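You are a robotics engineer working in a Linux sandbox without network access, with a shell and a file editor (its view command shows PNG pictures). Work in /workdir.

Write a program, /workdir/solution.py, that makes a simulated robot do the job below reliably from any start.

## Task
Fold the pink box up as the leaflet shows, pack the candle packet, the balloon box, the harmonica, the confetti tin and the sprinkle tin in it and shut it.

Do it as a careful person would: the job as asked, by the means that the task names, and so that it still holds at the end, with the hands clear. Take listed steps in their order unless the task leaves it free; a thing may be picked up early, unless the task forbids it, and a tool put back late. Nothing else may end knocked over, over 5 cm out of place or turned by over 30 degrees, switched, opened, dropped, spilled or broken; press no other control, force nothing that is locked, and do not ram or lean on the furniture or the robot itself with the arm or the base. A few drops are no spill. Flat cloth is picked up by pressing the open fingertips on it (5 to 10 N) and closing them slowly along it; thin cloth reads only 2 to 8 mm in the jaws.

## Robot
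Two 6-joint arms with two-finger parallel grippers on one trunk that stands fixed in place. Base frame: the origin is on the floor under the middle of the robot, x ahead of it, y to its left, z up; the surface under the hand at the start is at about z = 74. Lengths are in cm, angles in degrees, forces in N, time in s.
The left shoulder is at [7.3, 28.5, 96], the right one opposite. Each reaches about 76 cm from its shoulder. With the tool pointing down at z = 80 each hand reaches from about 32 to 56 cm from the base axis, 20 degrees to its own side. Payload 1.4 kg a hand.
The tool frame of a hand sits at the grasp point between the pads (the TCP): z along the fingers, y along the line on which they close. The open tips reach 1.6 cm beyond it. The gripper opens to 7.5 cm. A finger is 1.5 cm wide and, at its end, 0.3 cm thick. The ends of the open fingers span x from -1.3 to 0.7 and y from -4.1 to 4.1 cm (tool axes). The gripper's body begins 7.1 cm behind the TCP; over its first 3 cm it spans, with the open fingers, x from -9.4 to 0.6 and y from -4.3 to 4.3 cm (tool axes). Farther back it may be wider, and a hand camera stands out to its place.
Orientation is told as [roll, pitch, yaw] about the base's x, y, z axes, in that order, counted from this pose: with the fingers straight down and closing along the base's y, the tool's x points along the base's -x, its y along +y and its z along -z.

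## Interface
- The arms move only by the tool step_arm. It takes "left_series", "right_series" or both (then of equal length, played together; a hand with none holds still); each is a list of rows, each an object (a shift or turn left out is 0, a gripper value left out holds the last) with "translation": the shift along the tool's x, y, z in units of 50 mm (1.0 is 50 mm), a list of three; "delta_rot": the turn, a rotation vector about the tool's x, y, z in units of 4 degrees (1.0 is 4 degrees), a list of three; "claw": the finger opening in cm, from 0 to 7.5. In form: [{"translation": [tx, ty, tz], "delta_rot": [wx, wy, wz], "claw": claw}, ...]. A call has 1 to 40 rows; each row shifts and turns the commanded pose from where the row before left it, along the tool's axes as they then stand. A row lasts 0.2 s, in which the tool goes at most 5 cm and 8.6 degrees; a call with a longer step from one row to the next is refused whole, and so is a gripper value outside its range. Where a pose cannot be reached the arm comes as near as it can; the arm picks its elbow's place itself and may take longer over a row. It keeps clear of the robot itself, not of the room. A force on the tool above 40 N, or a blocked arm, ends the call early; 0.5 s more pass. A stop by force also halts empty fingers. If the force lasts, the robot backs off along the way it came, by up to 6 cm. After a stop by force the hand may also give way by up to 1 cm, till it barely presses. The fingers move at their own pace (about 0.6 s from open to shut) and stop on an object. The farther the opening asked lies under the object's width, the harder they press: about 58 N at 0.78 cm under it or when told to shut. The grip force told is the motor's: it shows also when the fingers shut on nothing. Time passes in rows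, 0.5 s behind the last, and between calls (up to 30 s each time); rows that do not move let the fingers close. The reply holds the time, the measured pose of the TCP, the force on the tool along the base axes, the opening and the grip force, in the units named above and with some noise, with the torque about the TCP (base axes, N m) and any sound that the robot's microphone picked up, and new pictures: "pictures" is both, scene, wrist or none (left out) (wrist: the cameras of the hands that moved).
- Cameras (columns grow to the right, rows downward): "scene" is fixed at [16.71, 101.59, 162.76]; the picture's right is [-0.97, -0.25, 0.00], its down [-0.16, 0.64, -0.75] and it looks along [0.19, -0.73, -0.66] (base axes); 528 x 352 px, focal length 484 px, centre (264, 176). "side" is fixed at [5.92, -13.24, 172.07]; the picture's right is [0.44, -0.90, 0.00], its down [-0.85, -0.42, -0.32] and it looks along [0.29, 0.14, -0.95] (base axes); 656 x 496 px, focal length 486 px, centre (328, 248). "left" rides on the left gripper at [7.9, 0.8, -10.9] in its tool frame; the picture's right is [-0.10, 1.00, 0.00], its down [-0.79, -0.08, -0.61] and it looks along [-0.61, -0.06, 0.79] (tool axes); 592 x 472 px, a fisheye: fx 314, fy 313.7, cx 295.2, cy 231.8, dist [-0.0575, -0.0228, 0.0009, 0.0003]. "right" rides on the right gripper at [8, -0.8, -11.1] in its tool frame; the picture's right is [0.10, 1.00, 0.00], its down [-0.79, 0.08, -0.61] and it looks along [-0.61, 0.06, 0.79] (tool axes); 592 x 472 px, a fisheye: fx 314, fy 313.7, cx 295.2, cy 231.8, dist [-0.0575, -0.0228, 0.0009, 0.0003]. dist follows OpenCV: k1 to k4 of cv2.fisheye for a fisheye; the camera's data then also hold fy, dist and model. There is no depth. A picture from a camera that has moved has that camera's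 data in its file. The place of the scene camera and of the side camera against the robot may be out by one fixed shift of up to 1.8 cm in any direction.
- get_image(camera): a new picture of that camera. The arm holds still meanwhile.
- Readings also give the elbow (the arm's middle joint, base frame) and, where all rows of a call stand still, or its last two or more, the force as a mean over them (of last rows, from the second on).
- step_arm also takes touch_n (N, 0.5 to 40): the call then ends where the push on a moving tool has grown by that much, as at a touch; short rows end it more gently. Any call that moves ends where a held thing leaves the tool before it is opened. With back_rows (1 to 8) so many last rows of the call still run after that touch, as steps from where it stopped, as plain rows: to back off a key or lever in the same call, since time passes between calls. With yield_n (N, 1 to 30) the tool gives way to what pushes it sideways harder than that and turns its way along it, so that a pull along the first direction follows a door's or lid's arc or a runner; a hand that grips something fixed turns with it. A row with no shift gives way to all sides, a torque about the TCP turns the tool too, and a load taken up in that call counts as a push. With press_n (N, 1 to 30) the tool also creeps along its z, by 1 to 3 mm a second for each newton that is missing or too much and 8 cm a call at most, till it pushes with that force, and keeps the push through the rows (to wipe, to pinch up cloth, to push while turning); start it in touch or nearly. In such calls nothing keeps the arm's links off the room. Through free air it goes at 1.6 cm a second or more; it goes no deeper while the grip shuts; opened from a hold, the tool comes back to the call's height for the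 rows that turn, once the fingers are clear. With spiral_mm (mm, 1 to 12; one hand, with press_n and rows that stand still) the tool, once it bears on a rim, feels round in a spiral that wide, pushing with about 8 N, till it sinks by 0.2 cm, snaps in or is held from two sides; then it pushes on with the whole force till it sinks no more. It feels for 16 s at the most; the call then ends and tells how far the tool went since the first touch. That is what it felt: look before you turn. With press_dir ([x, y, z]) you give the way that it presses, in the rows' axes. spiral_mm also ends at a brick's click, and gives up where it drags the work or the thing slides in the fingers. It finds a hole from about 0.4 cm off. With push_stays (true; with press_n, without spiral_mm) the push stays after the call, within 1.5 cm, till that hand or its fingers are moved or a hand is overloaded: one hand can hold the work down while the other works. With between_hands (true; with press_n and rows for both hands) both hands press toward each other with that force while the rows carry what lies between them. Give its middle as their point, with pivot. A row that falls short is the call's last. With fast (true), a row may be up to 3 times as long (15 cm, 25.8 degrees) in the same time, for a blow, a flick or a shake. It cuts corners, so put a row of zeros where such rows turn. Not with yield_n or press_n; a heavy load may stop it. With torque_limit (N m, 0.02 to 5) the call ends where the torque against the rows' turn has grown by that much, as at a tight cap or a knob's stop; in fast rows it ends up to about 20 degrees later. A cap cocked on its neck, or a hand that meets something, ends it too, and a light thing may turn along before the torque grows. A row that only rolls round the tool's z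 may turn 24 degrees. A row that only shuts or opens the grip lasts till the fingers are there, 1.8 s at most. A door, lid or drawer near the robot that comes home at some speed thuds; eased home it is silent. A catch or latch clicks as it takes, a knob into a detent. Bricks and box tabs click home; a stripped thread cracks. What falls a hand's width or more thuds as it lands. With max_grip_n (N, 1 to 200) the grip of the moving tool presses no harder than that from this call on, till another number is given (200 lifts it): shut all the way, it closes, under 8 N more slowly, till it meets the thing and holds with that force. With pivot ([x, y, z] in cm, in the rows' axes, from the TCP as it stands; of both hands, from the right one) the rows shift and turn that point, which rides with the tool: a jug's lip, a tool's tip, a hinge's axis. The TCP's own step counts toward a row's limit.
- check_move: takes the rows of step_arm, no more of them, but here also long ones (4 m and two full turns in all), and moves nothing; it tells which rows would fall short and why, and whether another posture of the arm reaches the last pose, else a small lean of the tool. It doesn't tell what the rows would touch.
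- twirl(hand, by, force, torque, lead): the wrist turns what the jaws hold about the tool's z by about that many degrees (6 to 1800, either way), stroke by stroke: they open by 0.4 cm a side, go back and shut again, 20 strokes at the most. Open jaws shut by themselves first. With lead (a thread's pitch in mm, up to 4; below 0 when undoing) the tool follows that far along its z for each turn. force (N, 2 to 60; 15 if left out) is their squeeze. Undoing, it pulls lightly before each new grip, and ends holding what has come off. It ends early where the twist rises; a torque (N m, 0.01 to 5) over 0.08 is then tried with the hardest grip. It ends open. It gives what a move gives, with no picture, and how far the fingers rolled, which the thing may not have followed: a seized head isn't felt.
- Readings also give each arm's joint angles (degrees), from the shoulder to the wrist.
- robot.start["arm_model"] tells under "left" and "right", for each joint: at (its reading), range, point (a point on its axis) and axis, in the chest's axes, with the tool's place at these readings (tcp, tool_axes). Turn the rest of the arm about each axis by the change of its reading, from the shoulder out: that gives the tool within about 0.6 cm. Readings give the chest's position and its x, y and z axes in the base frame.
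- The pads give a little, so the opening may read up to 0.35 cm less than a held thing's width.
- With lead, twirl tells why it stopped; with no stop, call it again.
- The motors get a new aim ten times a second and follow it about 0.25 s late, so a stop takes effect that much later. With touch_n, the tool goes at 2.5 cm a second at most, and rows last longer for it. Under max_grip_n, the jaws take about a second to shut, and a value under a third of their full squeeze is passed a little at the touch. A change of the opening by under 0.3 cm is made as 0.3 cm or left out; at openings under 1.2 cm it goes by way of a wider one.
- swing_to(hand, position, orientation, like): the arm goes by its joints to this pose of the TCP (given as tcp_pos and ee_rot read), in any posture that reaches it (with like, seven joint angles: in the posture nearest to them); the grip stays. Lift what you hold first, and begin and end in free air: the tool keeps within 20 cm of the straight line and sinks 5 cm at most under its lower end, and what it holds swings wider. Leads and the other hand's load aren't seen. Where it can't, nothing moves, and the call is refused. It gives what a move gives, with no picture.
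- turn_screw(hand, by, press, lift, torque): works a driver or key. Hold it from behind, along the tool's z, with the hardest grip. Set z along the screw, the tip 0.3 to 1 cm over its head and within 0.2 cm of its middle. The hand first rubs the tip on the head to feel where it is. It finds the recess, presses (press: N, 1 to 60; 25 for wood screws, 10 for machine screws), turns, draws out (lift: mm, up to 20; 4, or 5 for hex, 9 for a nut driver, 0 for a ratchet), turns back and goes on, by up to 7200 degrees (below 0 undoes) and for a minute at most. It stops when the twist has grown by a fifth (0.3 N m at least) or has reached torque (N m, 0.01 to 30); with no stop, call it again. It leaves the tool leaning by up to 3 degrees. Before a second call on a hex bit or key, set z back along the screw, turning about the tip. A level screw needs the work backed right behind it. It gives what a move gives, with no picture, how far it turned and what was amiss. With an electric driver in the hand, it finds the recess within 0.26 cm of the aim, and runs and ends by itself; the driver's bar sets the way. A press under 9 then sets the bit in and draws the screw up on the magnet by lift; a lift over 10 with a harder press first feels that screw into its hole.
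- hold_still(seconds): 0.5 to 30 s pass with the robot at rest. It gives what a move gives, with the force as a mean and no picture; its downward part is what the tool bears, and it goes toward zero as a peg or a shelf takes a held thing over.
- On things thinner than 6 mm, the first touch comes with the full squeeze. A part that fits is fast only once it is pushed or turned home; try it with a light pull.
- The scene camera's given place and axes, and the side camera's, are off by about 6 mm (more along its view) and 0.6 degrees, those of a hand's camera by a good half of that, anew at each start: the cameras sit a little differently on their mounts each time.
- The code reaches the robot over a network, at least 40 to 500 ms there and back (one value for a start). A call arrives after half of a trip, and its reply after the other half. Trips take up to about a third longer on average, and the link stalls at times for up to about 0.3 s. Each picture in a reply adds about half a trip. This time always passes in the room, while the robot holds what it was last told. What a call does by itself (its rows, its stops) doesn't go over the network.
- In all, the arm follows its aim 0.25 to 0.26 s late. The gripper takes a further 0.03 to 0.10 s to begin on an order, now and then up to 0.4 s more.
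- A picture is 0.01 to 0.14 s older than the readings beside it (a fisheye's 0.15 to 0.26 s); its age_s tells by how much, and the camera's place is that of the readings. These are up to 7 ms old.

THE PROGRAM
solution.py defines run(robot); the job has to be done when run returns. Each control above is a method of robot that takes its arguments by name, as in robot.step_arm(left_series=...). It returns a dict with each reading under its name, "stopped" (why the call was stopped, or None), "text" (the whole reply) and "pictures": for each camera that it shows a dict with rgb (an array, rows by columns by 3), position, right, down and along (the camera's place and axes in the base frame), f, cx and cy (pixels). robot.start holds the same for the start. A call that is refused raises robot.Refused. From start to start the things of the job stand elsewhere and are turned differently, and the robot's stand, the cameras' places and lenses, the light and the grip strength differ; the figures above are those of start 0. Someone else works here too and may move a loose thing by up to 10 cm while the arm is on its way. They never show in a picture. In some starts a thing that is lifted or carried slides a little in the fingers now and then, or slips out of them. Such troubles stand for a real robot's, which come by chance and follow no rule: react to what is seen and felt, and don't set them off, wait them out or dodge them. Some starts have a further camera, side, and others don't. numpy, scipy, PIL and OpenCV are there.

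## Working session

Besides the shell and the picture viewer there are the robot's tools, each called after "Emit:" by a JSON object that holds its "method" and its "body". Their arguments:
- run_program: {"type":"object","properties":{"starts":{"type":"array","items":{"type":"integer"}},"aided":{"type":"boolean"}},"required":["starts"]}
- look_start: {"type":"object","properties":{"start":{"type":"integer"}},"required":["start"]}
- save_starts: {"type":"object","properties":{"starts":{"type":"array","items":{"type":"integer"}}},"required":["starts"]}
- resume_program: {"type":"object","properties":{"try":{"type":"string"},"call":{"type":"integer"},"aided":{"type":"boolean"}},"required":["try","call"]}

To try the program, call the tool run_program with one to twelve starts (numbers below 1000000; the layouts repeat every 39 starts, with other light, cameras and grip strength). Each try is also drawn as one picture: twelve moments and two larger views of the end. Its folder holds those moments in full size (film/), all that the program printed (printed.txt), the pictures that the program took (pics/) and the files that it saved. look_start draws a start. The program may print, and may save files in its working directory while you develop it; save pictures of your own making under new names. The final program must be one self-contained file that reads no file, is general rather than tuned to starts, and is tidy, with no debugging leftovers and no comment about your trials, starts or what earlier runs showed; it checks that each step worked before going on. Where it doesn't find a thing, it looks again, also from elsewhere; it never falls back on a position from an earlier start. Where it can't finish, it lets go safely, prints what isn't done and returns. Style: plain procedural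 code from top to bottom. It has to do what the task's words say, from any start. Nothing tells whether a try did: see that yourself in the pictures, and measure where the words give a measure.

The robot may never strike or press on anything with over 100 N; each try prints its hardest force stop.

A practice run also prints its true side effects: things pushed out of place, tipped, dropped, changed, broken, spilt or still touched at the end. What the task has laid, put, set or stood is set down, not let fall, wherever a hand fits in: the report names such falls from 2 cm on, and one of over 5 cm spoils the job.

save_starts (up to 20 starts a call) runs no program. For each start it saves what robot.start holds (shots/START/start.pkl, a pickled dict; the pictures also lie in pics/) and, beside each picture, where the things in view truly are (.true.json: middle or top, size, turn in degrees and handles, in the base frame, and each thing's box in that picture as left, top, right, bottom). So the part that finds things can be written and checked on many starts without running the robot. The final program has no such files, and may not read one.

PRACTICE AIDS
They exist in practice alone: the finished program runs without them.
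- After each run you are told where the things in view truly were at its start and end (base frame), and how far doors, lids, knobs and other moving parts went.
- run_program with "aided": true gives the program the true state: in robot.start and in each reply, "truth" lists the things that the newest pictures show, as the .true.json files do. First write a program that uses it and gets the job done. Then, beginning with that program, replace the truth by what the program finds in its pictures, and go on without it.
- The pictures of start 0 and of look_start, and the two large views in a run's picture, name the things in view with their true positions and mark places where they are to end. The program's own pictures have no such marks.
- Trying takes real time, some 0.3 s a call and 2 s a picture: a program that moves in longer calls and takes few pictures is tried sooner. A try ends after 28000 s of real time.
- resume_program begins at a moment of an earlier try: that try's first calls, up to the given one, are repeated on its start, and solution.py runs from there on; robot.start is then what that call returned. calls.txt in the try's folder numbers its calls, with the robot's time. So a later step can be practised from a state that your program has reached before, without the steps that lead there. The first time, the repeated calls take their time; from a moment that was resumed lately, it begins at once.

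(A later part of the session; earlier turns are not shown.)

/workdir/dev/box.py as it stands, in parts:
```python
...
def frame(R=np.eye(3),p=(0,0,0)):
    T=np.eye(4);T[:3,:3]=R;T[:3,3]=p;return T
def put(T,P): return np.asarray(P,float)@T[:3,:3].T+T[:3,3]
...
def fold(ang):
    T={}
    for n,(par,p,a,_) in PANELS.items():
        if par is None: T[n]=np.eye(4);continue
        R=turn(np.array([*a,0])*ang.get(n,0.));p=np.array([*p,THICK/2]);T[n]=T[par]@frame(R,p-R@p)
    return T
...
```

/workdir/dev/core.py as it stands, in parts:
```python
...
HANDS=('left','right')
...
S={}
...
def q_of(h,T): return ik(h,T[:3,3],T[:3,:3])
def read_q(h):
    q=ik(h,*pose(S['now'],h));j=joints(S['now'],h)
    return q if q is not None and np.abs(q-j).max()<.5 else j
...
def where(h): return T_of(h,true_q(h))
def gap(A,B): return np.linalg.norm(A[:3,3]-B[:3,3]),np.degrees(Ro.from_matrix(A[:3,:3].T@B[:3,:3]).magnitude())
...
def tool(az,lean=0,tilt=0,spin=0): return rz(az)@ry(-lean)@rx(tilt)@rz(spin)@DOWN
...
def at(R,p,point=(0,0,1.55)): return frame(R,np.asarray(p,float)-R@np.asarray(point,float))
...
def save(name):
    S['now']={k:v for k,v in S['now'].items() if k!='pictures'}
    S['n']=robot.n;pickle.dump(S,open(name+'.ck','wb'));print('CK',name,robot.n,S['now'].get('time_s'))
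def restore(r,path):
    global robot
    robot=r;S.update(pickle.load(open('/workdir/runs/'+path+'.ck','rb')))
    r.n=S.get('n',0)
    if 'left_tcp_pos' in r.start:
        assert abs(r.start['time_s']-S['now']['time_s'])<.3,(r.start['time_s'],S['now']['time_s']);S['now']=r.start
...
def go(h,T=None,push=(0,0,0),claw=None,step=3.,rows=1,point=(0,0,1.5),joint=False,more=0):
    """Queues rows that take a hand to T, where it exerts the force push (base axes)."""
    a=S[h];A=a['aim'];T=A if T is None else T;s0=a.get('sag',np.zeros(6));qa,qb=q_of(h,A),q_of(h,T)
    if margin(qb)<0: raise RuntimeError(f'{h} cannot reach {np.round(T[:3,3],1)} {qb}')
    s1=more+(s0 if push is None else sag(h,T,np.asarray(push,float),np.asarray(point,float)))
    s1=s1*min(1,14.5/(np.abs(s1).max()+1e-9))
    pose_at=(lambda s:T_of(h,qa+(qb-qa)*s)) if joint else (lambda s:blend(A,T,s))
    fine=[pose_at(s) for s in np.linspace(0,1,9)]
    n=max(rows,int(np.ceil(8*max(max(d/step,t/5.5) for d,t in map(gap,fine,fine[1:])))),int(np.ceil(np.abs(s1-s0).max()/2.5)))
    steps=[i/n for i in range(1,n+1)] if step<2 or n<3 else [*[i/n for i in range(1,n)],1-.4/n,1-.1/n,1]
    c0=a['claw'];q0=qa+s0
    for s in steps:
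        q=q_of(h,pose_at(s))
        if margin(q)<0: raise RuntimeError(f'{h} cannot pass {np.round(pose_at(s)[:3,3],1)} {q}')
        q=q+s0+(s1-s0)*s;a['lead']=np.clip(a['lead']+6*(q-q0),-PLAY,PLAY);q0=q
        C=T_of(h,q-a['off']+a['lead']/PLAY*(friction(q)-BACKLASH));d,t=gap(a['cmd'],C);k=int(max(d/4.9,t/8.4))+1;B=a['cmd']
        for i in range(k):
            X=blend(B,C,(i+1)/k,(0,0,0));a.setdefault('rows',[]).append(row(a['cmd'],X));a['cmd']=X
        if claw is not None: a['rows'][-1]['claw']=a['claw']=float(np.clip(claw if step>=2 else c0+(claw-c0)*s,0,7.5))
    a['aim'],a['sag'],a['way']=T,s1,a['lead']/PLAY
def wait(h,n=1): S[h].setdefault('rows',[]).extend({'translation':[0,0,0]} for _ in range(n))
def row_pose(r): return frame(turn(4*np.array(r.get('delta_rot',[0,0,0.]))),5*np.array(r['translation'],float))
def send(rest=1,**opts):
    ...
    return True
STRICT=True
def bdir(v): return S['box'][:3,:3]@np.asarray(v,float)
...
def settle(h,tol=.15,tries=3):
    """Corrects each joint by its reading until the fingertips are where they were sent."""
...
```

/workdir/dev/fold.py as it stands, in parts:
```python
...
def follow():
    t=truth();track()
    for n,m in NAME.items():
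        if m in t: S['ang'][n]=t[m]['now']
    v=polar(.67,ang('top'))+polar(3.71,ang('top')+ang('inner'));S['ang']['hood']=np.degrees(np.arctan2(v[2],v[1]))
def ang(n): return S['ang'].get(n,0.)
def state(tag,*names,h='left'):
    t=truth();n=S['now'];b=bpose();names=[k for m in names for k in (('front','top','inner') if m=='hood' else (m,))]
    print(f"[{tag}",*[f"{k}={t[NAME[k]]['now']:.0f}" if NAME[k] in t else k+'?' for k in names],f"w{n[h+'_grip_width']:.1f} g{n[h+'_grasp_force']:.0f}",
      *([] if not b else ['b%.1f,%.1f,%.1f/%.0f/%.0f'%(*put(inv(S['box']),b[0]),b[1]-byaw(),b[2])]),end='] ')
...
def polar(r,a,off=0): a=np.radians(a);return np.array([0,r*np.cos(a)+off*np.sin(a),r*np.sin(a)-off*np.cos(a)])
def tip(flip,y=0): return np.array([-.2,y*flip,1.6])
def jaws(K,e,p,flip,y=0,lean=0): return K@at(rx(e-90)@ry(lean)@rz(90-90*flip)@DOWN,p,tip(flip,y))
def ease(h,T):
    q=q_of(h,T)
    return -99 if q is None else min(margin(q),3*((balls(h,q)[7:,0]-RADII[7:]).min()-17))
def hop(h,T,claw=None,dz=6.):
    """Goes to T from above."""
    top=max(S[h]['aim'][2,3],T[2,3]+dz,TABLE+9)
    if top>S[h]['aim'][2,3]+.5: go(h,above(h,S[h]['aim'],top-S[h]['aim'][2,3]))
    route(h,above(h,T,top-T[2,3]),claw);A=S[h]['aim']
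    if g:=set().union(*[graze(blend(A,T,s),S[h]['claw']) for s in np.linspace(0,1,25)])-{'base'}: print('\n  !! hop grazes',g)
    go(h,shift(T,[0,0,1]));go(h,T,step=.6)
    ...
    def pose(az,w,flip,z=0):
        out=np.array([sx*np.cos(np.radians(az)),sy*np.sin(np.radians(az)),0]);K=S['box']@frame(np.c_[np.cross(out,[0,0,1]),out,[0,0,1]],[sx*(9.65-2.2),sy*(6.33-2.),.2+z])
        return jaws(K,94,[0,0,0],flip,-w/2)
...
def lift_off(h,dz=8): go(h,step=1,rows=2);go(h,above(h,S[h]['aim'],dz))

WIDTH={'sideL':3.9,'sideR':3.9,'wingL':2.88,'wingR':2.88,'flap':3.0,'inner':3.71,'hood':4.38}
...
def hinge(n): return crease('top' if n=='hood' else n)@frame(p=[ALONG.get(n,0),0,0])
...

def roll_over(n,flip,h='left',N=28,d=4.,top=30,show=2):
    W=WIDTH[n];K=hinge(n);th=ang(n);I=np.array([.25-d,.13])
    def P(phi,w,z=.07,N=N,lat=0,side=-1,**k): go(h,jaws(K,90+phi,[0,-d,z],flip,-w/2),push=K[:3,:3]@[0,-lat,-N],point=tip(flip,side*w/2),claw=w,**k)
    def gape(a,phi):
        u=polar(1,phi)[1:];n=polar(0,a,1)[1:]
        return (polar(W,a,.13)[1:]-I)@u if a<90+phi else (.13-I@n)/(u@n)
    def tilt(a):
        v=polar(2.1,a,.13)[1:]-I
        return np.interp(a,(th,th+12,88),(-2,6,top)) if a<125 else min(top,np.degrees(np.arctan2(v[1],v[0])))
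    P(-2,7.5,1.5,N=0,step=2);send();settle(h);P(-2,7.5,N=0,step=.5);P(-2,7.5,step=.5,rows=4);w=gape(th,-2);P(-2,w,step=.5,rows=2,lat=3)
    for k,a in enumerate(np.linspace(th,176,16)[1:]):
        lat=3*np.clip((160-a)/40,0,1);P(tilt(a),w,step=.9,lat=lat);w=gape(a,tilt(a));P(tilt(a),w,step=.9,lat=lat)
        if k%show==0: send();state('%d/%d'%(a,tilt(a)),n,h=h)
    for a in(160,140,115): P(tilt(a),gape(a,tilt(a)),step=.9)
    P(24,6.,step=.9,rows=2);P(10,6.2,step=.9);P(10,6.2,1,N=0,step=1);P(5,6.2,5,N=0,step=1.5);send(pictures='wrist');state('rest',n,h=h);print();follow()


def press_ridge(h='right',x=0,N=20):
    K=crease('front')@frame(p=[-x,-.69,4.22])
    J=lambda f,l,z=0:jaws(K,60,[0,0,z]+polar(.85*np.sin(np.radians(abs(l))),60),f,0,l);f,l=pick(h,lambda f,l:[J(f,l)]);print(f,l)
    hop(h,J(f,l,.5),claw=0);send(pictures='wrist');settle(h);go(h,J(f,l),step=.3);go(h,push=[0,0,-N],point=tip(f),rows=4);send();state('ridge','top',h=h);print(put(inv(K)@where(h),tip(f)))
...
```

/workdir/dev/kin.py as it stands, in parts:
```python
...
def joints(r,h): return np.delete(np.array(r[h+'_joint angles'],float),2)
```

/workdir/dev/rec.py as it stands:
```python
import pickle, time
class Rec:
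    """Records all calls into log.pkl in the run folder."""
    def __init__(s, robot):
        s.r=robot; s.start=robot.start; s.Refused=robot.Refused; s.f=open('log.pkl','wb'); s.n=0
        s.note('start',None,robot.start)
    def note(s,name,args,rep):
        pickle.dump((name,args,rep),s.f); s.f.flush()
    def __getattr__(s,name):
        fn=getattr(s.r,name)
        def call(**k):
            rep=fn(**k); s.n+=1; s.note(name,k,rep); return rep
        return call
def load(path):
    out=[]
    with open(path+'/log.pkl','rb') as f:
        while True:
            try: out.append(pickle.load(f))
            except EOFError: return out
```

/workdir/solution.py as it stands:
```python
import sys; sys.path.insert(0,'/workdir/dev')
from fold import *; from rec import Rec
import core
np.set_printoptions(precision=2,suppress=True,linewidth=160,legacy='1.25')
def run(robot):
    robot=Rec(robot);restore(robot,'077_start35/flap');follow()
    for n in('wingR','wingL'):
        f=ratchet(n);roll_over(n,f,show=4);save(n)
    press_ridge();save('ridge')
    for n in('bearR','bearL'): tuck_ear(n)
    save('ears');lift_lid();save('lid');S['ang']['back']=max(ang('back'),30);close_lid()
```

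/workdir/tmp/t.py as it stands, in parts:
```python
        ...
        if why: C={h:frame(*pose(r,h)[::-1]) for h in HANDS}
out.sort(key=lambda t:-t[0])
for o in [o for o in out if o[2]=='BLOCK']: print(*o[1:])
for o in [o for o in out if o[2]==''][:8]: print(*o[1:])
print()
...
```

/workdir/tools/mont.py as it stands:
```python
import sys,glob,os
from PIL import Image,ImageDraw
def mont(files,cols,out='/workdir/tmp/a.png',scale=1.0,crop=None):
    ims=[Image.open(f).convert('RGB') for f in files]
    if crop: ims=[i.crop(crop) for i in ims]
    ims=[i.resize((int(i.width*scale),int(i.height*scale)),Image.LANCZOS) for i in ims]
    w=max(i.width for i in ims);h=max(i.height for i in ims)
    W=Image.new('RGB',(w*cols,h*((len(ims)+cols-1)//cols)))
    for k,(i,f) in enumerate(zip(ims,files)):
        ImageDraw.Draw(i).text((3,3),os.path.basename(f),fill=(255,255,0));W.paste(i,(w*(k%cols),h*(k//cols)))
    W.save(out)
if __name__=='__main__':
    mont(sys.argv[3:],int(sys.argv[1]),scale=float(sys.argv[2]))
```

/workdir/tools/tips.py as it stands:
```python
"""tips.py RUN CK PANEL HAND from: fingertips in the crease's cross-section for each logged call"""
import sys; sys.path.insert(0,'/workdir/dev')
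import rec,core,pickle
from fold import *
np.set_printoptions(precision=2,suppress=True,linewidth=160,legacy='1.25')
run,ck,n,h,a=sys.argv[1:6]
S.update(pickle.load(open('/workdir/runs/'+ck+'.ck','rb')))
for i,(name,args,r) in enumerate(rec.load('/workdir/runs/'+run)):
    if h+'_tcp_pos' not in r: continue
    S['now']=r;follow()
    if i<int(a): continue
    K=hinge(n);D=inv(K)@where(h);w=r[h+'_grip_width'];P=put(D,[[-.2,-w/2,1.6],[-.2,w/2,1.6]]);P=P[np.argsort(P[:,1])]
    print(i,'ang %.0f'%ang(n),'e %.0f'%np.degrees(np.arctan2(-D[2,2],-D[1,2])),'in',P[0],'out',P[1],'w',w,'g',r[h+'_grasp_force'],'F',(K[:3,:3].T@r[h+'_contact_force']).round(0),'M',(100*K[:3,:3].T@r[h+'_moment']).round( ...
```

```bash
cd /workdir && sed -i 's|s1=s1\*min(1,14.5/(np.abs(s1).max()+1e-9))|s1=s1/max(1,np.abs(s1).max()/13.5,abs(s1[1:4].sum())/22)|' dev/core.py && grep -n "13.5" dev/core.py
```

```text
175:    s1=s1/max(1,np.abs(s1).max()/13.5,abs(s1[1:4].sum())/22)
```

Emit:
{"method": "resume_program", "body": {"try": "077_start35", "call": 310, "aided": true}}

```text
start 35: the program crashed; ended at 875 s after 20 calls; force stops 0; side effects: bd box lid is still touched; picture: runs/079_start35/film.png
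truly, at the start (base frame, cm): pink box middle [40.7, 4.7, 74.1], turned 14.0 degrees; candle packet middle [32.0, -19.2, 74.8], turned -130.0 degrees; pink box inside top [40.6, 4.9, 74.3], turned 14.0 degrees; balloon box middle [42.7, -21.8, 74.9], turned 4.0 degrees; harmonica middle [38.5, -31.6, 74.8], turned -1.0 degrees; confetti tin middle [59.4, -16.5, 74.8], turned 159.0 degrees; sprinkle tin middle [50.8, -19.1, 74.9], turned -72.0 degrees; pink box left side middle [29.4, 1.9, 74.1], turned to 0.0 degrees (shut 90.0, open 0.0); pink box left back ear middle [27.4, 10.2, 74.1], turned to 0.0 degrees (shut 90.0, open 0.0); pink box left front ear middle [31.6, -6.6, 74.1], turned to 0.0 degrees (shut 90.0, open 0.0); pink box back wall middle [38.6, 13.1, 74.1], turned to -0.0 degrees (shut 90.0, open 0.0); pink box front wall middle [42.8, -3.7, 74.1], turned to -0.0 degrees (shut 90.0, open 0.0); pink box left lid wing middle [26.2, 18.6, 74.1], turned to 0.0 degrees (shut 90.0, open 0.0); pink box wall top middle [43.3, -5.9, 74.1], turned to -0.0 degrees (shut 90.0, open 0.0); pink box inner wall middle [43.9, -8.1, 74.1], turned to 0.0 degrees (shut 90.0, open 0.0); pink box lid middle [36.6, 20.9, 74.1], turned to -0.0 degrees (shut 90.0, open 0.0)
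truly, at the end (base frame, cm): pink box middle [39.0, 12.5, 74.2], turned 7.0 degrees; candle packet middle [32.0, -19.2, 74.8], turned -130.0 degrees; pink box inside top [39.0, 12.7, 74.3], turned 7.0 degrees; balloon box middle [42.7, -21.8, 74.9], turned 4.0 degrees; harmonica middle [38.5, -31.6, 74.8], turned -1.0 degrees; confetti tin middle [59.4, -16.5, 74.8], turned 159.0 degrees; sprinkle tin middle [50.8, -19.1, 74.9], turned -72.0 degrees; pink box right lid wing middle [47.2, 30.6, 75.1], turned to 39.2 degrees (shut 90.0, open 0.0); pink box lid middle [37.0, 29.2, 74.1], turned to 0.0 degrees (shut 90.0, open 0.0); pink box right back ear middle [45.8, 21.0, 76.1], turned to 56.8 degrees (shut 90.0, open 0.0); pink box lid flap middle [36.3, 35.0, 75.7], turned to 100.1 degrees (shut 90.0, open 0.0); pink box back wall middle [37.9, 21.1, 74.2], turned to -0.1 degrees (shut 90.0, open 0.0); pink box right side middle [48.6, 13.7, 76.1], turned to 89.0 degrees (shut 90.0, open 0.0); pink box left back ear middle [30.4, 19.0, 76.1], turned to 59.5 degrees (shut 90.0, open 0.0); pink box left lid wing middle [26.4, 28.1, 74.2], turned to 0.1 degrees (shut 90.0, open 0.0); pink box inner wall middle [39.7, 6.6, 76.1], turned to 88.0 degrees (shut 90.0, open 0.0)
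truly, parts that move: pink box left side turns from 90 (shut) to 0 (open) degrees: 0 at the start, 0 to 89 on the way, 89 at the end; pink box left back ear turns from 90 (shut) to 0 (open) degrees: 0 at the start, 0 to 59.5 on the way, 59.5 at the end; pink box left front ear turns from 90 (shut) to 0 (open) degrees: 0 at the start, 0 to 0 on the way, 0 at the end; pink box back wall turns from 90 (shut) to 0 (open) degrees: -0 at the start, -0.1 to -0 on the way, -0.1 at the end; pink box front wall turns from 90 (shut) to 0 (open) degrees: -0 at the start, -0 to -0 on the way, -0 at the end; pink box left lid wing turns from 90 (shut) to 0 (open) degrees: 0 at the start, 0 to 0.1 on the way, 0.1 at the end; pink box wall top turns from 90 (shut) to 0 (open) degrees: -0 at the start, -0 to -0 on the way, -0 at the end; pink box inner wall turns from 90 (shut) to 0 (open) degrees: 0 at the start, 0 to 88 on the way, 88 at the end
[-0.08 -1.   -0.31][sq wingR=0 w4.1 g14 b0.4,0.4,0.2/1/0] [top wingR=26 w4.0 g7 b0.4,0.4,0.2/1/0] [open wingR=8 w4.6 g0 b0.3,0.4,0.2/1/0] 
[top wingR=44 w5.1 g6 b0.3,0.3,0.2/2/0] [open wingR=17 w7.5 g0 b0.2,0.3,0.2/2/0] 
[top wingR=58 w4.5 g0 b0.3,0.3,0.2/1/0] [open wingR=26 w7.5 g0 b0.1,0.2,0.2/2/0] 
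[35/4 wingR=44 w6.3 g0 b0.3,0.4,0.2/1/0] [75/24 wingR=73 w5.2 g3 b0.2,0.4,0.2/1/0] STOP stopped in row 9 (left hand): the arm was blocked (hand on something outsid []
Traceback (most recent call last):
  File "solution.py", line 8, in run
    f=ratchet(n);roll_over(n,f,show=4);save(n)
                 ~~~~~~~~~^^^^^^^^^^^^
  File "/workdir/dev/fold.py", line 303, in roll_over
    if k%show==0: send();state('%d/%d'%(a,tilt(a)),n,h=h)
                  ~~~~^^
  File "/workdir/dev/core.py", line 213, in send
    if STRICT: raise RuntimeError('stopped')
               ^^^^^^^^^^^^^^^^^^^^^^^^^^^^^
RuntimeError: stopped
```

```bash
cd /workdir && sed -i "s/\[50:\]/[-2:]/" tmp/t.py && python tmp/t.py; python tools/tips.py 079_start35 077_start35/flap wingR left 16; python tools/mont.py 2 0.8 runs/079_start35/film/11*.png; ls runs/079_start35/film
```

```text
079 BLOCK [12.5 23.9] [-0.5  4.1  4.  15.5  3.7 -3.4] 9 9
078 BLOCK [14.6 27.4] [-0.5  6.3  5.1 15.2  5.6 -3.3] 19 19
079  [11.9 22.3] [-0.3  5.2  4.2 12.5  4.1 -2.6] 99 19
079  [11.3 21.2] [-0.4  4.6  3.9 12.   4.3 -2.9] 99 11
078  [12.4 22.6] [-0.4  6.   5.  10.9  4.9 -2.6] 99 23
079  [11.9 21.7] [-0.4  5.8  4.5 10.8  4.6 -2.5] 99 23
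079  [7.8 7.5] [ 0.2  7.9  2.6 -5.1  5.2  0.7] 99 7
078  [7.8 7.4] [ 0.3  7.7  2.9 -5.2  5.1  0.7] 99 7
079  [ 9.2 14.8] [-0.3  6.8  3.9  2.9  5.9 -1.8] 99 14
079  [ 9.6 15.9] [-0.3  6.1  3.5  5.3  5.1 -1.8] 99 6

078  [12.4 22.6] [-0.4  6.   5.  10.9  4.9 -2.6] 99 23
079  [11.9 22.3] [-0.3  5.2  4.2 12.5  4.1 -2.6] 99 19
079  [11.9 21.7] [-0.4  5.8  4.5 10.8  4.6 -2.5] 99 23
079  [11.3 21.2] [-0.4  4.6  3.9 12.   4.3 -2.9] 99 11
079  [ 9.6 15.9] [-0.3  6.1  3.5  5.3  5.1 -1.8] 99 6
16 ang 26 e 88 in [-0.02 -4.    1.66] out [-0.08  3.49  1.4 ] w 7.49 g 0.0 F [ 1. -1.  1.] M [ 3. -2. -2.] [39.49 12.78]
17 ang 26 e 88 in [ 0.17 -4.11  1.35] out [0.11 3.38 1.04] w 7.49 g 0.0 F [-0.  0.  0.] M [ 0.  3. -2.] [39.49 12.78]
18 ang 44 e 94 in [ 0.02 -4.34 -0.41] out [0.01 1.94 0.07] w 6.3 g 0.0 F [ 2.  4. 25.] M [-81.  -2.   1.] [39.39 12.78]
19 ang 73 e 113 in [ 0.01 -4.37 -0.4 ] out [0.03 0.46 1.68] w 5.25 g 2.7 F [ 1.  5. 15.] M [-3.  2.  8.] [39.29 12.78]
20 ang 39 e 122 in [ 0.07 -0.72  0.4 ] out [0.33 2.26 2.27] w 3.52 g 0.0 F [0. 0. 0.] M [ 7. -1.  4.] [38.58 12.09]
00_828s.png
01_828s.png
02_828s.png
03_874s.png
04_874s.png
05_874s.png
06_874s.png
07_874s.png
08_874s.png
09_875s.png
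10_875s.png
11_875s.png
```

```bash
cd /workdir && python - <<'E'
s=open('dev/fold.py').read()
a=s.index("def roll_over(");b=s.index("def press_ridge(")
s=s[:a]+'''def roll_over(n,flip,h='left',N=28,show=2):
    W=WIDTH[n];K=hinge(n);th=ang(n);d=7.35-W*np.cos(np.radians(th));I=np.array([.2-d,.13])
    def P(phi,w,z=.07,N=N,lat=0,out=0,**k): go(h,jaws(K,90+phi,[0,out-d,z],flip,-w/2),push=K[:3,:3]@[0,-lat,-N],point=tip(flip,-w/2),claw=w,**k)
    def touch(a):
        o=np.interp(a,(th,85,130,175),(max(1,W*np.sin(np.radians(th))),.85,.85,.55))
        v=polar(W,a,.13)[1:]-I;D=np.linalg.norm(v);phi=np.degrees(np.arctan2(v[1],v[0])-np.arcsin(o/D))
        if a<90+phi: return phi,np.sqrt(D*D-o*o)
        v=polar(W-o,a,.13)[1:]-I
        return np.degrees(np.arctan2(v[1],v[0])),np.linalg.norm(v)
    P(-2,7.5,2.5,N=0,out=.7,step=2);P(-2,7.5,.6,N=0,out=.7,step=1);P(-2,7.5,.45,N=0,step=.5);send();settle(h);P(-2,7.5,N=0,step=.5);P(-2,7.5,step=.5,rows=4);w=7.1;P(-2,w,step=.5,rows=2,lat=3)
    for k,a in enumerate(np.linspace(th,176,16)[1:]):
        lat=3*np.clip((160-a)/40,0,1);phi,w1=touch(a);P(phi,w,step=.9,lat=lat);w=min(w,w1);P(phi,w,step=.9,lat=lat)
        if k%show==0: send();state('%d/%d'%(a,phi),n,h=h)
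    for a in(160,140,115,90): P(*touch(a),step=.9)
    P(10,7.,step=.9,rows=2);P(10,7,1,N=0,step=1);P(5,7,5,N=0,step=1.5);send(pictures='wrist');state('rest',n,h=h);print();follow()


'''+s[b:]
open('dev/fold.py','w').write(s)
s=open('dev/core.py').read()
s=s.replace("np.abs(s1).max()/13.5,abs(s1[1:4].sum())/22","np.abs(s1).max()/12.5")
open('dev/core.py','w').write(s)
E
sed -i "s/f=ratchet(n);roll_over(n,f,show=4)/f=ratchet(n);save(n+'25');roll_over(n,f,show=2)/" solution.py;python tools/dry.py 2>&1 | grep -E '!!|Error|line'
```

```text
  !! call 46 {'body left': {'flap'}}
  !! call 92 {'body left': {'flap'}}
```

Emit:
{"method": "resume_program", "body": {"try": "077_start35", "call": 310, "aided": true}}

```text
start 35: the program crashed; ended at 898 s after 29 calls; force stops 0; side effects: bd box lid is still touched; picture: runs/080_start35/film.png
truly, at the start (base frame, cm): pink box middle [40.7, 4.7, 74.1], turned 14.0 degrees; candle packet middle [32.0, -19.2, 74.8], turned -130.0 degrees; pink box inside top [40.6, 4.9, 74.3], turned 14.0 degrees; balloon box middle [42.7, -21.8, 74.9], turned 4.0 degrees; harmonica middle [38.5, -31.6, 74.8], turned -1.0 degrees; confetti tin middle [59.4, -16.5, 74.8], turned 159.0 degrees; sprinkle tin middle [50.8, -19.1, 74.9], turned -72.0 degrees; pink box left side middle [29.4, 1.9, 74.1], turned to 0.0 degrees (shut 90.0, open 0.0); pink box left back ear middle [27.4, 10.2, 74.1], turned to 0.0 degrees (shut 90.0, open 0.0); pink box left front ear middle [31.6, -6.6, 74.1], turned to 0.0 degrees (shut 90.0, open 0.0); pink box back wall middle [38.6, 13.1, 74.1], turned to -0.0 degrees (shut 90.0, open 0.0); pink box front wall middle [42.8, -3.7, 74.1], turned to -0.0 degrees (shut 90.0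, open 0.0); pink box left lid wing middle [26.2, 18.6, 74.1], turned to 0.0 degrees (shut 90.0, open 0.0); pink box wall top middle [43.3, -5.9, 74.1], turned to -0.0 degrees (shut 90.0, open 0.0); pink box inner wall middle [43.9, -8.1, 74.1], turned to 0.0 degrees (shut 90.0, open 0.0); pink box lid middle [36.6, 20.9, 74.1], turned to -0.0 degrees (shut 90.0, open 0.0)
truly, at the end (base frame, cm): pink box middle [38.1, 12.1, 74.2], turned 10.0 degrees; candle packet middle [32.0, -19.2, 74.8], turned -130.0 degrees; pink box inside top [38.1, 12.3, 74.3], turned 10.0 degrees; balloon box middle [42.7, -21.8, 74.9], turned 4.0 degrees; harmonica middle [38.5, -31.6, 74.8], turned -1.0 degrees; confetti tin middle [59.4, -16.5, 74.8], turned 159.0 degrees; sprinkle tin middle [50.8, -19.1, 74.9], turned -72.0 degrees; pink box left lid wing middle [24.8, 27.0, 74.2], turned to 0.1 degrees (shut 90.0, open 0.0); pink box left back ear middle [29.2, 18.1, 76.1], turned to 59.5 degrees (shut 90.0, open 0.0); pink box lid middle [35.3, 28.6, 74.1], turned to 0.0 degrees (shut 90.0, open 0.0); pink box lid flap middle [34.3, 34.3, 75.7], turned to 100.1 degrees (shut 90.0, open 0.0); pink box back wall middle [36.7, 20.6, 74.2], turned to -0.0 degrees (shut 90.0, open 0.0); pink box left side middle [28.6, 10.4, 76.1], turned to 89.0 degrees (shut 90.0, open 0.0); pink box right back ear middle [44.6, 20.9, 76.1], turned to 56.8 degrees (shut 90.0, open 0.0); pink box right lid wing middle [45.5, 30.6, 74.9], turned to 30.4 degrees (shut 90.0, open 0.0); pink box inner wall middle [39.2, 6.2, 76.1], turned to 88.0 degrees (shut 90.0, open 0.0)
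truly, parts that move: pink box left side turns from 90 (shut) to 0 (open) degrees: 0 at the start, 0 to 89 on the way, 89 at the end; pink box left back ear turns from 90 (shut) to 0 (open) degrees: 0 at the start, 0 to 59.5 on the way, 59.5 at the end; pink box left front ear turns from 90 (shut) to 0 (open) degrees: 0 at the start, 0 to 0 on the way, 0 at the end; pink box back wall turns from 90 (shut) to 0 (open) degrees: -0 at the start, -0.1 to -0 on the way, -0 at the end; pink box front wall turns from 90 (shut) to 0 (open) degrees: -0 at the start, -0 to -0 on the way, -0 at the end; pink box left lid wing turns from 90 (shut) to 0 (open) degrees: 0 at the start, 0 to 0.1 on the way, 0.1 at the end; pink box wall top turns from 90 (shut) to 0 (open) degrees: -0 at the start, -0 to -0 on the way, -0 at the end; pink box inner wall turns from 90 (shut) to 0 (open) degrees: 0 at the start, 0 to 88 on the way, 88 at the end
[-0.14 -1.11 -0.3 ][sq wingR=0 w4.2 g14 b0.4,0.4,0.2/1/0] [top wingR=26 w4.1 g8 b0.4,0.4,0.2/1/0] [open wingR=7 w4.5 g0 b0.3,0.4,0.2/1/0] 
[top wingR=41 w5.1 g7 b0.3,0.4,0.2/2/0] [open wingR=16 w7.5 g0 b0.2,0.3,0.2/2/0] 
[top wingR=55 w4.5 g1 b0.3,0.3,0.2/1/0] [open wingR=24 w7.5 g0 b0.0,0.2,0.2/2/0] 
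CK wingR25 321 859.2
[34/2 wingR=29 w7.1 g0 b0.2,0.3,0.2/2/0] [54/9 wingR=44 w6.8 g8 b0.2,0.3,0.2/2/0] [74/17 wingR=59 w5.9 g0 b0.1,0.2,0.2/2/0] [95/22 wingR=66 w5.1 g0 b-0.1,0.1,0.2/3/0] [115/25 wingR=56 w4.2 g1 b-0.6,-0.3,0.2/6/0] [135/24 wingR=49 w3.5 g3 b-0.8,-0.5,0.2/7/0] [155/19 wingR=39 w2.8 g5 b-1.0,-0.6,0.2/8/0] [176/4 wingR=24 w2.7 g28 b-1.0,-0.6,0.2/8/0] [rest wingR=30 w7.0 g0 b-1.3,-0.6,0.2/9/0] 
CK wingR 333 883.0
STOP None ["row 5 (row 5: the arm would meet the robot's body; short by 0.8 cm and 2.0 degrees)"]
Traceback (most recent call last):
  File "solution.py", line 8, in run
    f=ratchet(n);save(n+'25');roll_over(n,f,show=2);save(n)
  File "/workdir/dev/fold.py", line 145, in ratchet
    P(86.5,W+1.7,.9,1,N=0,step=1);send();settle(h);P(86.5,W+1.7,.9,N=0,step=.5);P(86.5,W+1.7,.9,step=.5,rows=4);send()
                                                                                                                ~~~~^^
  File "/workdir/dev/core.py", line 213, in send
    if STRICT: raise RuntimeError('stopped')
               ^^^^^^^^^^^^^^^^^^^^^^^^^^^^^
RuntimeError: stopped
```

```bash
cd /workdir && python - <<'E'
s=open('dev/fold.py').read()
s=s.replace("""phi,w1=touch(a);P(phi,w,step=.9,lat=lat);w=min(w,w1);P(phi,w,step=.9,lat=lat)
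        if k%show==0: send();""","""phi,w1=touch(a);w=min(w,w1);P(phi,w,step=2,lat=lat);wait(h)
        if k%show==0: send(max_grip_n=G);""").replace("def roll_over(n,flip,h='left',N=28,show=2):","def roll_over(n,flip,h='left',N=28,show=2,G=6.5):").replace("(th,85,130,175),(max(1,W*np.sin(np.radians(th))),.85,.85,.55)","(th,75,130,175),(max(1,W*np.sin(np.radians(th))),.8,.8,.55)").replace("P(5,7,5,N=0,step=1.5);send(pictures='wrist')","P(5,7,5,N=0,step=1.5);send(pictures='wrist',max_grip_n=200)")
open('dev/fold.py','w').write(s)
E
cat > solution.py <<'E'
import sys; sys.path.insert(0,'/workdir/dev')
from fold import *; from rec import Rec
import core
np.set_printoptions(precision=2,suppress=True,linewidth=160,legacy='1.25')
def run(robot):
    robot=Rec(robot);restore(robot,'080_start35/wingR25');follow()
    n='wingR';K=hinge(n);f=max((1,-1),key=lambda f:min(ease('left',jaws(K,e,[0,-2,0],f)) for e in(88,115)))
    roll_over(n,f,show=1);save(n)
E
python tools/dry.py 2>&1 | grep -E '!!|Error|line'
```

```text
(no output)
```

Emit:
{"method": "resume_program", "body": {"try": "080_start35", "call": 321, "aided": true}}

```text
start 35: the program crashed; ended at 885 s after 13 calls; force stops 0; side effects: bd box right dust is still touched; picture: runs/081_start35/film.png
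truly, at the start (base frame, cm): pink box middle [40.7, 4.7, 74.1], turned 14.0 degrees; candle packet middle [32.0, -19.2, 74.8], turned -130.0 degrees; pink box inside top [40.6, 4.9, 74.3], turned 14.0 degrees; balloon box middle [42.7, -21.8, 74.9], turned 4.0 degrees; harmonica middle [38.5, -31.6, 74.8], turned -1.0 degrees; confetti tin middle [59.4, -16.5, 74.8], turned 159.0 degrees; sprinkle tin middle [50.8, -19.1, 74.9], turned -72.0 degrees; pink box left side middle [29.4, 1.9, 74.1], turned to 0.0 degrees (shut 90.0, open 0.0); pink box left back ear middle [27.4, 10.2, 74.1], turned to 0.0 degrees (shut 90.0, open 0.0); pink box left front ear middle [31.6, -6.6, 74.1], turned to 0.0 degrees (shut 90.0, open 0.0); pink box back wall middle [38.6, 13.1, 74.1], turned to -0.0 degrees (shut 90.0, open 0.0); pink box front wall middle [42.8, -3.7, 74.1], turned to -0.0 degrees (shut 90.0, open 0.0); pink box left lid wing middle [26.2, 18.6, 74.1], turned to 0.0 degrees (shut 90.0, open 0.0); pink box wall top middle [43.3, -5.9, 74.1], turned to -0.0 degrees (shut 90.0, open 0.0); pink box inner wall middle [43.9, -8.1, 74.1], turned to 0.0 degrees (shut 90.0, open 0.0); pink box lid middle [36.6, 20.9, 74.1], turned to -0.0 degrees (shut 90.0, open 0.0)
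truly, at the end (base frame, cm): pink box middle [39.0, 12.8, 74.2], turned 6.0 degrees; candle packet middle [32.0, -19.2, 74.8], turned -130.0 degrees; pink box inside top [39.0, 13.0, 74.3], turned 6.0 degrees; balloon box middle [42.7, -21.8, 74.9], turned 4.0 degrees; harmonica middle [38.5, -31.6, 74.8], turned -1.0 degrees; confetti tin middle [59.4, -16.5, 74.8], turned 159.0 degrees; sprinkle tin middle [50.8, -19.1, 74.9], turned -72.0 degrees; pink box right lid wing middle [47.2, 30.8, 75.3], turned to 53.8 degrees (shut 90.0, open 0.0); pink box lid middle [37.2, 29.4, 74.2], turned to 0.0 degrees (shut 90.0, open 0.0); pink box right back ear middle [46.0, 21.2, 76.1], turned to 56.8 degrees (shut 90.0, open 0.0); pink box lid flap middle [36.6, 35.3, 75.7], turned to 100.2 degrees (shut 90.0, open 0.0); pink box back wall middle [38.1, 21.4, 74.2], turned to -0.0 degrees (shut 90.0, open 0.0); pink box right side middle [48.7, 13.9, 76.1], turned to 89.0 degrees (shut 90.0, open 0.0); pink box left back ear middle [30.5, 19.4, 76.1], turned to 59.5 degrees (shut 90.0, open 0.0); pink box left lid wing middle [26.6, 28.6, 74.2], turned to 0.1 degrees (shut 90.0, open 0.0); pink box right front ear middle [46.9, 7.3, 76.1], turned to 89.5 degrees (shut 90.0, open 0.0)
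truly, parts that move: pink box left side turns from 90 (shut) to 0 (open) degrees: 0 at the start, 0 to 89 on the way, 89 at the end; pink box left back ear turns from 90 (shut) to 0 (open) degrees: 0 at the start, 0 to 59.5 on the way, 59.5 at the end; pink box left front ear turns from 90 (shut) to 0 (open) degrees: 0 at the start, 0 to 0 on the way, 0 at the end; pink box back wall turns from 90 (shut) to 0 (open) degrees: -0 at the start, -0.1 to -0 on the way, -0 at the end; pink box front wall turns from 90 (shut) to 0 (open) degrees: -0 at the start, -0 to -0 on the way, -0 at the end; pink box left lid wing turns from 90 (shut) to 0 (open) degrees: 0 at the start, 0 to 0.1 on the way, 0.1 at the end; pink box wall top turns from 90 (shut) to 0 (open) degrees: -0 at the start, -0 to -0 on the way, -0 at the end; pink box inner wall turns from 90 (shut) to 0 (open) degrees: 0 at the start, 0 to 0 on the way, 0 at the end
[34/2 wingR=36 w7.1 g11 b0.2,0.3,0.2/2/0] [44/6 wingR=48 w6.8 g1 b0.2,0.2,0.2/2/0] [54/10 wingR=49 w6.6 g0 b0.2,0.2,0.2/2/0] [64/14 wingR=59 w6.3 g0 b0.2,0.2,0.2/2/0] [74/18 wingR=68 w6.0 g0 b0.2,0.2,0.2/2/0] [84/20 wingR=75 w5.6 g0 b0.2,0.2,0.2/2/0] [95/23 wingR=87 w5.0 g0 b0.2,0.2,0.2/2/0] [105/24 wingR=95 w4.7 g0 b0.2,0.2,0.2/2/0] STOP stopped in row 3 (left hand): the arm was blocked (hand on something outsid []
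Traceback (most recent call last):
  File "solution.py", line 8, in run
    roll_over(n,f,show=1);save(n)
    ~~~~~~~~~^^^^^^^^^^^^
  File "/workdir/dev/fold.py", line 303, in roll_over
    if k%show==0: send(max_grip_n=G);state('%d/%d'%(a,phi),n,h=h)
                  ~~~~^^^^^^^^^^^^^^
  File "/workdir/dev/core.py", line 213, in send
    if STRICT: raise RuntimeError('stopped')
               ^^^^^^^^^^^^^^^^^^^^^^^^^^^^^
RuntimeError: stopped
```

```bash
cd /workdir && sed -i "s/\[-2:\]/[-1:]/; s/out.sort(key=lambda t:-t\[0\])//; s/\[:8\]: print/[-6:]: print/" tmp/t.py && python tmp/t.py | head -8; python tools/tips.py 081_start35 080_start35/wingR25 wingR left 8
```

```text
081 BLOCK [12.7 24.5] [ 0.5  4.4  4.2 15.3 -5.1  2.7] 3 3
081  [10.1 17.8] [ 0.2  6.7  4.2  5.8 -5.9  2. ] 99 4
081  [11.4 20.6] [ 0.4  6.6  4.6  8.4 -5.6  2.6] 99 4
081  [12.7 23.7] [ 0.3  6.5  4.8 11.4 -6.   2.9] 99 4
081  [12.5 23.6] [ 0.2  5.8  4.5 12.5 -5.5  2.9] 99 3
081  [11.7 22.2] [ 0.3  5.   4.1 12.5 -4.8  2.3] 99 3
081  [11.3 21.6] [ 0.2  4.6  3.6 12.9 -4.4  2.2] 99 3

8 ang 59 e 103 in [ 0.01 -4.95 -0.37] out [0.08 1.18 1.08] w 6.3 g 0.0 F [-0.  5. 24.] M [-72.   5.   9.] [39.18 12.58]
9 ang 68 e 107 in [ 0.02 -4.92 -0.42] out [0.08 0.76 1.34] w 5.95 g 0.1 F [-1.  5. 25.] M [-63.   3.  10.] [39.18 12.58]
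10 ang 75 e 110 in [-0.01 -4.82 -0.37] out [0.06 0.44 1.56] w 5.6 g 0.0 F [-1.  4. 22.] M [-44.  -3.   5.] [39.18 12.58]
11 ang 87 e 112 in [ 0.02 -4.72 -0.34] out [ 0.08 -0.08  1.58] w 5.02 g 0.0 F [-1.  4. 18.] M [-22.  -3.   8.] [39.18 12.58]
12 ang 95 e 114 in [-0.01 -4.68 -0.32] out [ 0.04 -0.43  1.61] w 4.67 g 0.1 F [-1.  5. 16.] M [-27.   0.   3.] [39.18 12.58]
13 ang 56 e 119 in [ 0.01 -1.97  0.55] out [0.18 1.59 2.5 ] w 4.06 g 0.3 F [0. 0. 0.] M [ 7. -1.  2.] [38.78 12.48]
```

```bash
cd /workdir && sed -i 's|np.abs(s1).max()/12.5|np.abs(s1).max()/CAP|; s|^STRICT=True|STRICT=True;CAP=12.5|' dev/core.py && cat > solution.py <<'E'
import sys; sys.path.insert(0,'/workdir/dev')
from fold import *; from rec import Rec
import core
np.set_printoptions(precision=1,suppress=True,linewidth=160,legacy='1.25')
def run(robot):
    robot=Rec(robot);restore(robot,'080_start35/wingR25');follow();core.STRICT=False;h='left'
    for R,w in((tool(10,22),0),(tool(10,0,22),0),(tool(10,12),0)):
        T=at(R,[47,48,74.1]);hop(h,T,claw=w);send()
        for c in np.arange(10,19,1.):
            core.CAP=c;go(h,push=[0,0,-39.]-.2*39*R[:,2]*[1,1,0],rows=2);wait(h,3);cmd=q_of(h,S[h]['cmd']);ok=send()
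            print(c,cmd-read_q(h),S['now']['left_contact_force'],put(where(h),[0,0,1.6]))
            if not ok: break
        lift_off(h);send()
E
python tools/dry.py 2>&1 | grep -E '!!|Error|line'
```

```text
  !! call 11 {'table left': (-1.6, 0, 14)}
  !! call 22 {'table left': (-2.1, 0, 14)}
  !! call 33 {'table left': (-1.5, 0, 12)}
```

Emit:
{"method": "resume_program", "body": {"try": "080_start35", "call": 321}}

```text
start 35: the program ran to its end; ended at 902 s after 18 calls; force stops 0; side effects: none; picture: runs/082_start35/film.png
truly, at the start (base frame, cm): pink box middle [40.7, 4.7, 74.1], turned 14.0 degrees; candle packet middle [32.0, -19.2, 74.8], turned -130.0 degrees; pink box inside top [40.6, 4.9, 74.3], turned 14.0 degrees; balloon box middle [42.7, -21.8, 74.9], turned 4.0 degrees; harmonica middle [38.5, -31.6, 74.8], turned -1.0 degrees; confetti tin middle [59.4, -16.5, 74.8], turned 159.0 degrees; sprinkle tin middle [50.8, -19.1, 74.9], turned -72.0 degrees; pink box left side middle [29.4, 1.9, 74.1], turned to 0.0 degrees (shut 90.0, open 0.0); pink box left back ear middle [27.4, 10.2, 74.1], turned to 0.0 degrees (shut 90.0, open 0.0); pink box left front ear middle [31.6, -6.6, 74.1], turned to 0.0 degrees (shut 90.0, open 0.0); pink box back wall middle [38.6, 13.1, 74.1], turned to -0.0 degrees (shut 90.0, open 0.0); pink box front wall middle [42.8, -3.7, 74.1], turned to -0.0 degrees (shut 90.0, open 0.0); pink box left lid wing middle [26.2, 18.6, 74.1], turned to 0.0 degrees (shut 90.0, open 0.0); pink box wall top middle [43.3, -5.9, 74.1], turned to -0.0 degrees (shut 90.0, open 0.0); pink box inner wall middle [43.9, -8.1, 74.1], turned to 0.0 degrees (shut 90.0, open 0.0); pink box lid middle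 [36.6, 20.9, 74.1], turned to -0.0 degrees (shut 90.0, open 0.0)
truly, at the end (base frame, cm): pink box middle [39.8, 13.2, 74.2], turned 2.0 degrees; candle packet middle [32.0, -19.2, 74.8], turned -130.0 degrees; pink box inside top [39.8, 13.3, 74.3], turned 2.0 degrees; balloon box middle [42.7, -21.8, 74.9], turned 4.0 degrees; harmonica middle [38.5, -31.6, 74.8], turned -1.0 degrees; confetti tin middle [59.4, -16.5, 74.8], turned 159.0 degrees; sprinkle tin middle [50.8, -19.1, 74.9], turned -72.0 degrees; pink box lid flap middle [39.0, 35.8, 75.7], turned to 100.2 degrees (shut 90.0, open 0.0); pink box right lid wing middle [49.7, 30.5, 74.7], turned to 24.2 degrees (shut 90.0, open 0.0); pink box lid middle [39.2, 29.9, 74.1], turned to 0.0 degrees (shut 90.0, open 0.0); pink box left lid wing middle [28.6, 29.8, 74.2], turned to 0.1 degrees (shut 90.0, open 0.0); pink box right back ear middle [47.3, 21.0, 76.1], turned to 56.8 degrees (shut 90.0, open 0.0); pink box back wall middle [39.5, 21.8, 74.2], turned to -0.0 degrees (shut 90.0, open 0.0); pink box left back ear middle [31.8, 20.4, 76.1], turned to 59.5 degrees (shut 90.0, open 0.0); pink box wall top middle [40.0, 6.8, 78.0], turned to 91.0 degrees (shut 90.0, open 0.0); pink box front wall middle [40.0, 6.5, 76.1], turned to 89.2 degrees (shut 90.0, open 0.0)
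truly, parts that move: pink box left side turns from 90 (shut) to 0 (open) degrees: 0 at the start, 0 to 0 on the way, 0 at the end; pink box left back ear turns from 90 (shut) to 0 (open) degrees: 0 at the start, 0 to 59.5 on the way, 59.5 at the end; pink box left front ear turns from 90 (shut) to 0 (open) degrees: 0 at the start, 0 to 0 on the way, 0 at the end; pink box back wall turns from 90 (shut) to 0 (open) degrees: -0 at the start, -0 to -0 on the way, -0 at the end; pink box front wall turns from 90 (shut) to 0 (open) degrees: -0 at the start, -0 to 89.2 on the way, 89.2 at the end; pink box left lid wing turns from 90 (shut) to 0 (open) degrees: 0 at the start, 0 to 0.1 on the way, 0.1 at the end; pink box wall top turns from 90 (shut) to 0 (open) degrees: -0 at the start, -0 to 91 on the way, 91 at the end; pink box inner wall turns from 90 (shut) to 0 (open) degrees: 0 at the start, 0 to 87.9 on the way, 87.9 at the end
10.0 [-0.2  8.1  4.9  9.3  1.8 -0.2] [2.2, 0.2, 26.1] [46.1 47.7 73.5]
11.0 [-0.2  8.4  5.4 10.2  2.  -0.2] [3.2, 1.0, 27.0] [45.9 47.6 73.1]
12.0 [-0.2  9.2  5.6 11.6  2.1 -0.2] [2.2, -0.6, 28.9] [45.9 47.7 73.1]
13.0 [-0.3 10.   5.9 12.7  2.1 -0.3] [3.8, 1.4, 31.3] [45.9 47.6 73. ]
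STOP stopped in row 4 (left hand): the arm was blocked (hand on something outsid []
14.0 [-0.4 12.   6.7 14.6  2.8 -0.2] [-1.3, -0.8, 8.6] [46.9 47.9 74.1]
10.0 [  0.5   6.6   2.6  -6.4 -10.5   2.3] [1.9, 0.8, 26.3] [45.7 47.5 73.5]
11.0 [  0.5   7.2   2.9  -6.7 -11.4   2.4] [0.4, 1.5, 27.6] [45.7 47.4 73.5]
12.0 [  0.6   8.    2.7  -6.7 -12.4   2.7] [1.5, 2.2, 29.5] [45.6 47.4 73.4]
13.0 [  0.6   8.4   2.9  -7.1 -13.3   2.9] [0.5, 1.3, 31.1] [45.5 47.4 73.2]
14.0 [  0.6   8.7   3.2  -7.4 -14.3   3.1] [1.0, 1.9, 31.5] [45.5 47.3 73. ]
STOP stopped in row 4 (left hand): the arm was blocked (hand on something outsid []
15.0 [  0.6  10.5   3.8  -9.5 -17.6   4. ] [0.9, 0.3, 1.2] [45.2 47.9 74.3]
STOP stopped in row 7 (left hand): the arm was blocked (hand on something outsid []
10.0 [-0.1 10.3  6.9  2.8  2.7 -1.1] [-0.4, -0.8, 3.1] [47.1 47.4 74. ]
```

```bash
cd /workdir && cat > tmp/t.py <<'E'
import sys,glob,re; sys.path.insert(0,'/workdir/dev')
import rec,pickle
from fold import *
np.set_printoptions(precision=1,suppress=True,linewidth=160,legacy='1.25')
out=[]
for d in sorted(glob.glob('/workdir/runs/*'))[10:]:
    try: L=rec.load(d);ck=re.search(r"restore\(robot,'(.*?)'",open(d+'/solution.py').read())[1];K=pickle.load(open('/workdir/runs/'+ck+'.ck','rb'))
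    except Exception as e: continue
    C={h:K[h]['cmd'] for h in HANDS}
    for n,a,r in L[1:]:
        if n=='swing_to': C[a['hand']]=frame(rot(a['orientation']),a['position'])
        if n!='step_arm': continue
        if r['stopped'] or any('out of reach' in k for k in r): break
        for h in HANDS:
            for x in a.get(h+'_series',[]): C[h]=C[h]@row_pose(x)
            p,R=pose(r,h);q=q_of(h,C[h])
            if q is not None and h+'_series' in a: out.append((np.abs(q-joints(r,h)).max(),d[-11:-8],h,np.round(gap(C[h],frame(R,p)),1),q-joints(r,h),len(a[h+'_series']),r[h+'_contact_force'],round(np.degrees(np.arccos(-R[2,2])))))
out.sort(key=lambda t:-t[0])
for o in out[:22]: print(*o[1:])
E
python tmp/t.py
```

```text
Traceback (most recent call last):
  File "/workdir/tmp/t.py", line 15, in <module>
    for x in a.get(h+'_series',[]): C[h]=C[h]@row_pose(x)
                                              ~~~~~~~~^^^
  File "/workdir/dev/core.py", line 191, in row_pose
    def row_pose(r): return frame(turn(4*np.array(r.get('delta_rot',[0,0,0.]))),5*np.array(r['translation'],float))
                                                                                           ~^^^^^^^^^^^^^^^
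KeyError: 'translation'
```

```bash
cd /workdir && sed -i "s/np.array(r\['translation'\],float))$/np.array(r.get('translation',[0,0,0]),float))/" dev/core.py && python tmp/t.py
```

```text
043 left [ 8.5 16.4] [ -0.5   4.7   0.2 -20.5  -1.9  -3.2] 2 [-5.6, -1.7, 25.8] 27
043 left [ 8.  15.1] [ -0.6   4.8   0.  -19.2  -2.9  -3.4] 3 [-4.8, -0.6, 25.0] 27
043 left [ 6.6 13.6] [  0.2   3.1   1.4 -17.8  -1.6  -1.3] 3 [-2.5, -0.2, 22.0] 22
059 left [ 8.3 21.6] [ 1.   4.   3.2  6.  16.1  1.5] 2 [6.6, 2.3, 19.3] 48
043 left [ 6.6 11.9] [ -0.5   4.9   0.4 -16.1  -3.6  -3.1] 4 [-5.1, -1.9, 27.2] 23
066 right [14.1 26. ] [-0.2  6.5  3.5 15.6  4.8 -3. ] 9 [-2.0, -2.3, 23.4] 43
050 left [ 9.8 24.9] [ 1.9  4.3  4.2 10.4 15.   1. ] 2 [8.3, 2.9, 20.1] 48
042 left [ 5.8 11.9] [ -0.5   3.7   0.6 -14.8  -4.4  -3.2] 19 [-5.8, -1.3, 23.8] 19
059 right [ 8.8 18.8] [  2.5   1.3  -2.3 -14.6  -7.5   3.2] 4 [-2.1, -13.3, 5.3] 30
059 left [ 9.5 17.7] [ 0.4  4.9  3.9  2.2 14.2 -2.1] 15 [7.2, 0.1, 17.9] 28
058 left [10.2 18.2] [-2.   5.9  3.3  4.  14.  -5.2] 20 [1.3, -8.4, 19.9] 33
076 left [ 7.9 14.3] [  1.6   5.8   1.4  -8.1 -14.    4.2] 3 [-0.6, 5.7, 23.3] 36
053 left [ 9.6 17.6] [ 0.4  5.2  3.6  2.9 13.8 -2.1] 15 [4.7, 0.1, 18.6] 28
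058 left [ 9.8 17.3] [-2.   6.   3.1  2.7 13.7 -4.9] 19 [0.7, -7.0, 19.6] 32
042 left [ 5.7 11.1] [ -0.5   4.3  -0.1 -13.7  -4.7  -2.9] 19 [-5.1, -2.5, 23.2] 18
080 left [12.1 22.9] [-0.3  4.9  4.  13.6  3.9 -2.3] 5 [5.6, -0.9, 16.8] 25
043 left [ 7.7 13.7] [  1.8   6.1   1.9  -7.8 -13.6   4. ] 2 [-0.9, 6.7, 27.2] 27
080 left [13.2 24.7] [-0.4  5.9  4.8 13.5  4.4 -2.9] 19 [7.0, -0.7, 18.7] 18
076 left [ 7.7 13.5] [  1.9   6.    1.5  -7.2 -13.3   4.5] 3 [-0.9, 6.7, 23.1] 32
080 left [13.3 25. ] [ 0.1  6.4  4.5 13.3  5.9 -2.1] 5 [2.3, -0.2, 22.7] 20
080 left [12.  22.8] [-0.3  5.   4.1 13.1  4.1 -2.2] 5 [5.5, 0.0, 16.6] 23
030 left [14.6 26.7] [ 0.3  6.4  6.3 13.1 -6.   3.6] 20 [6.5, 0.4, 23.6] 19
```

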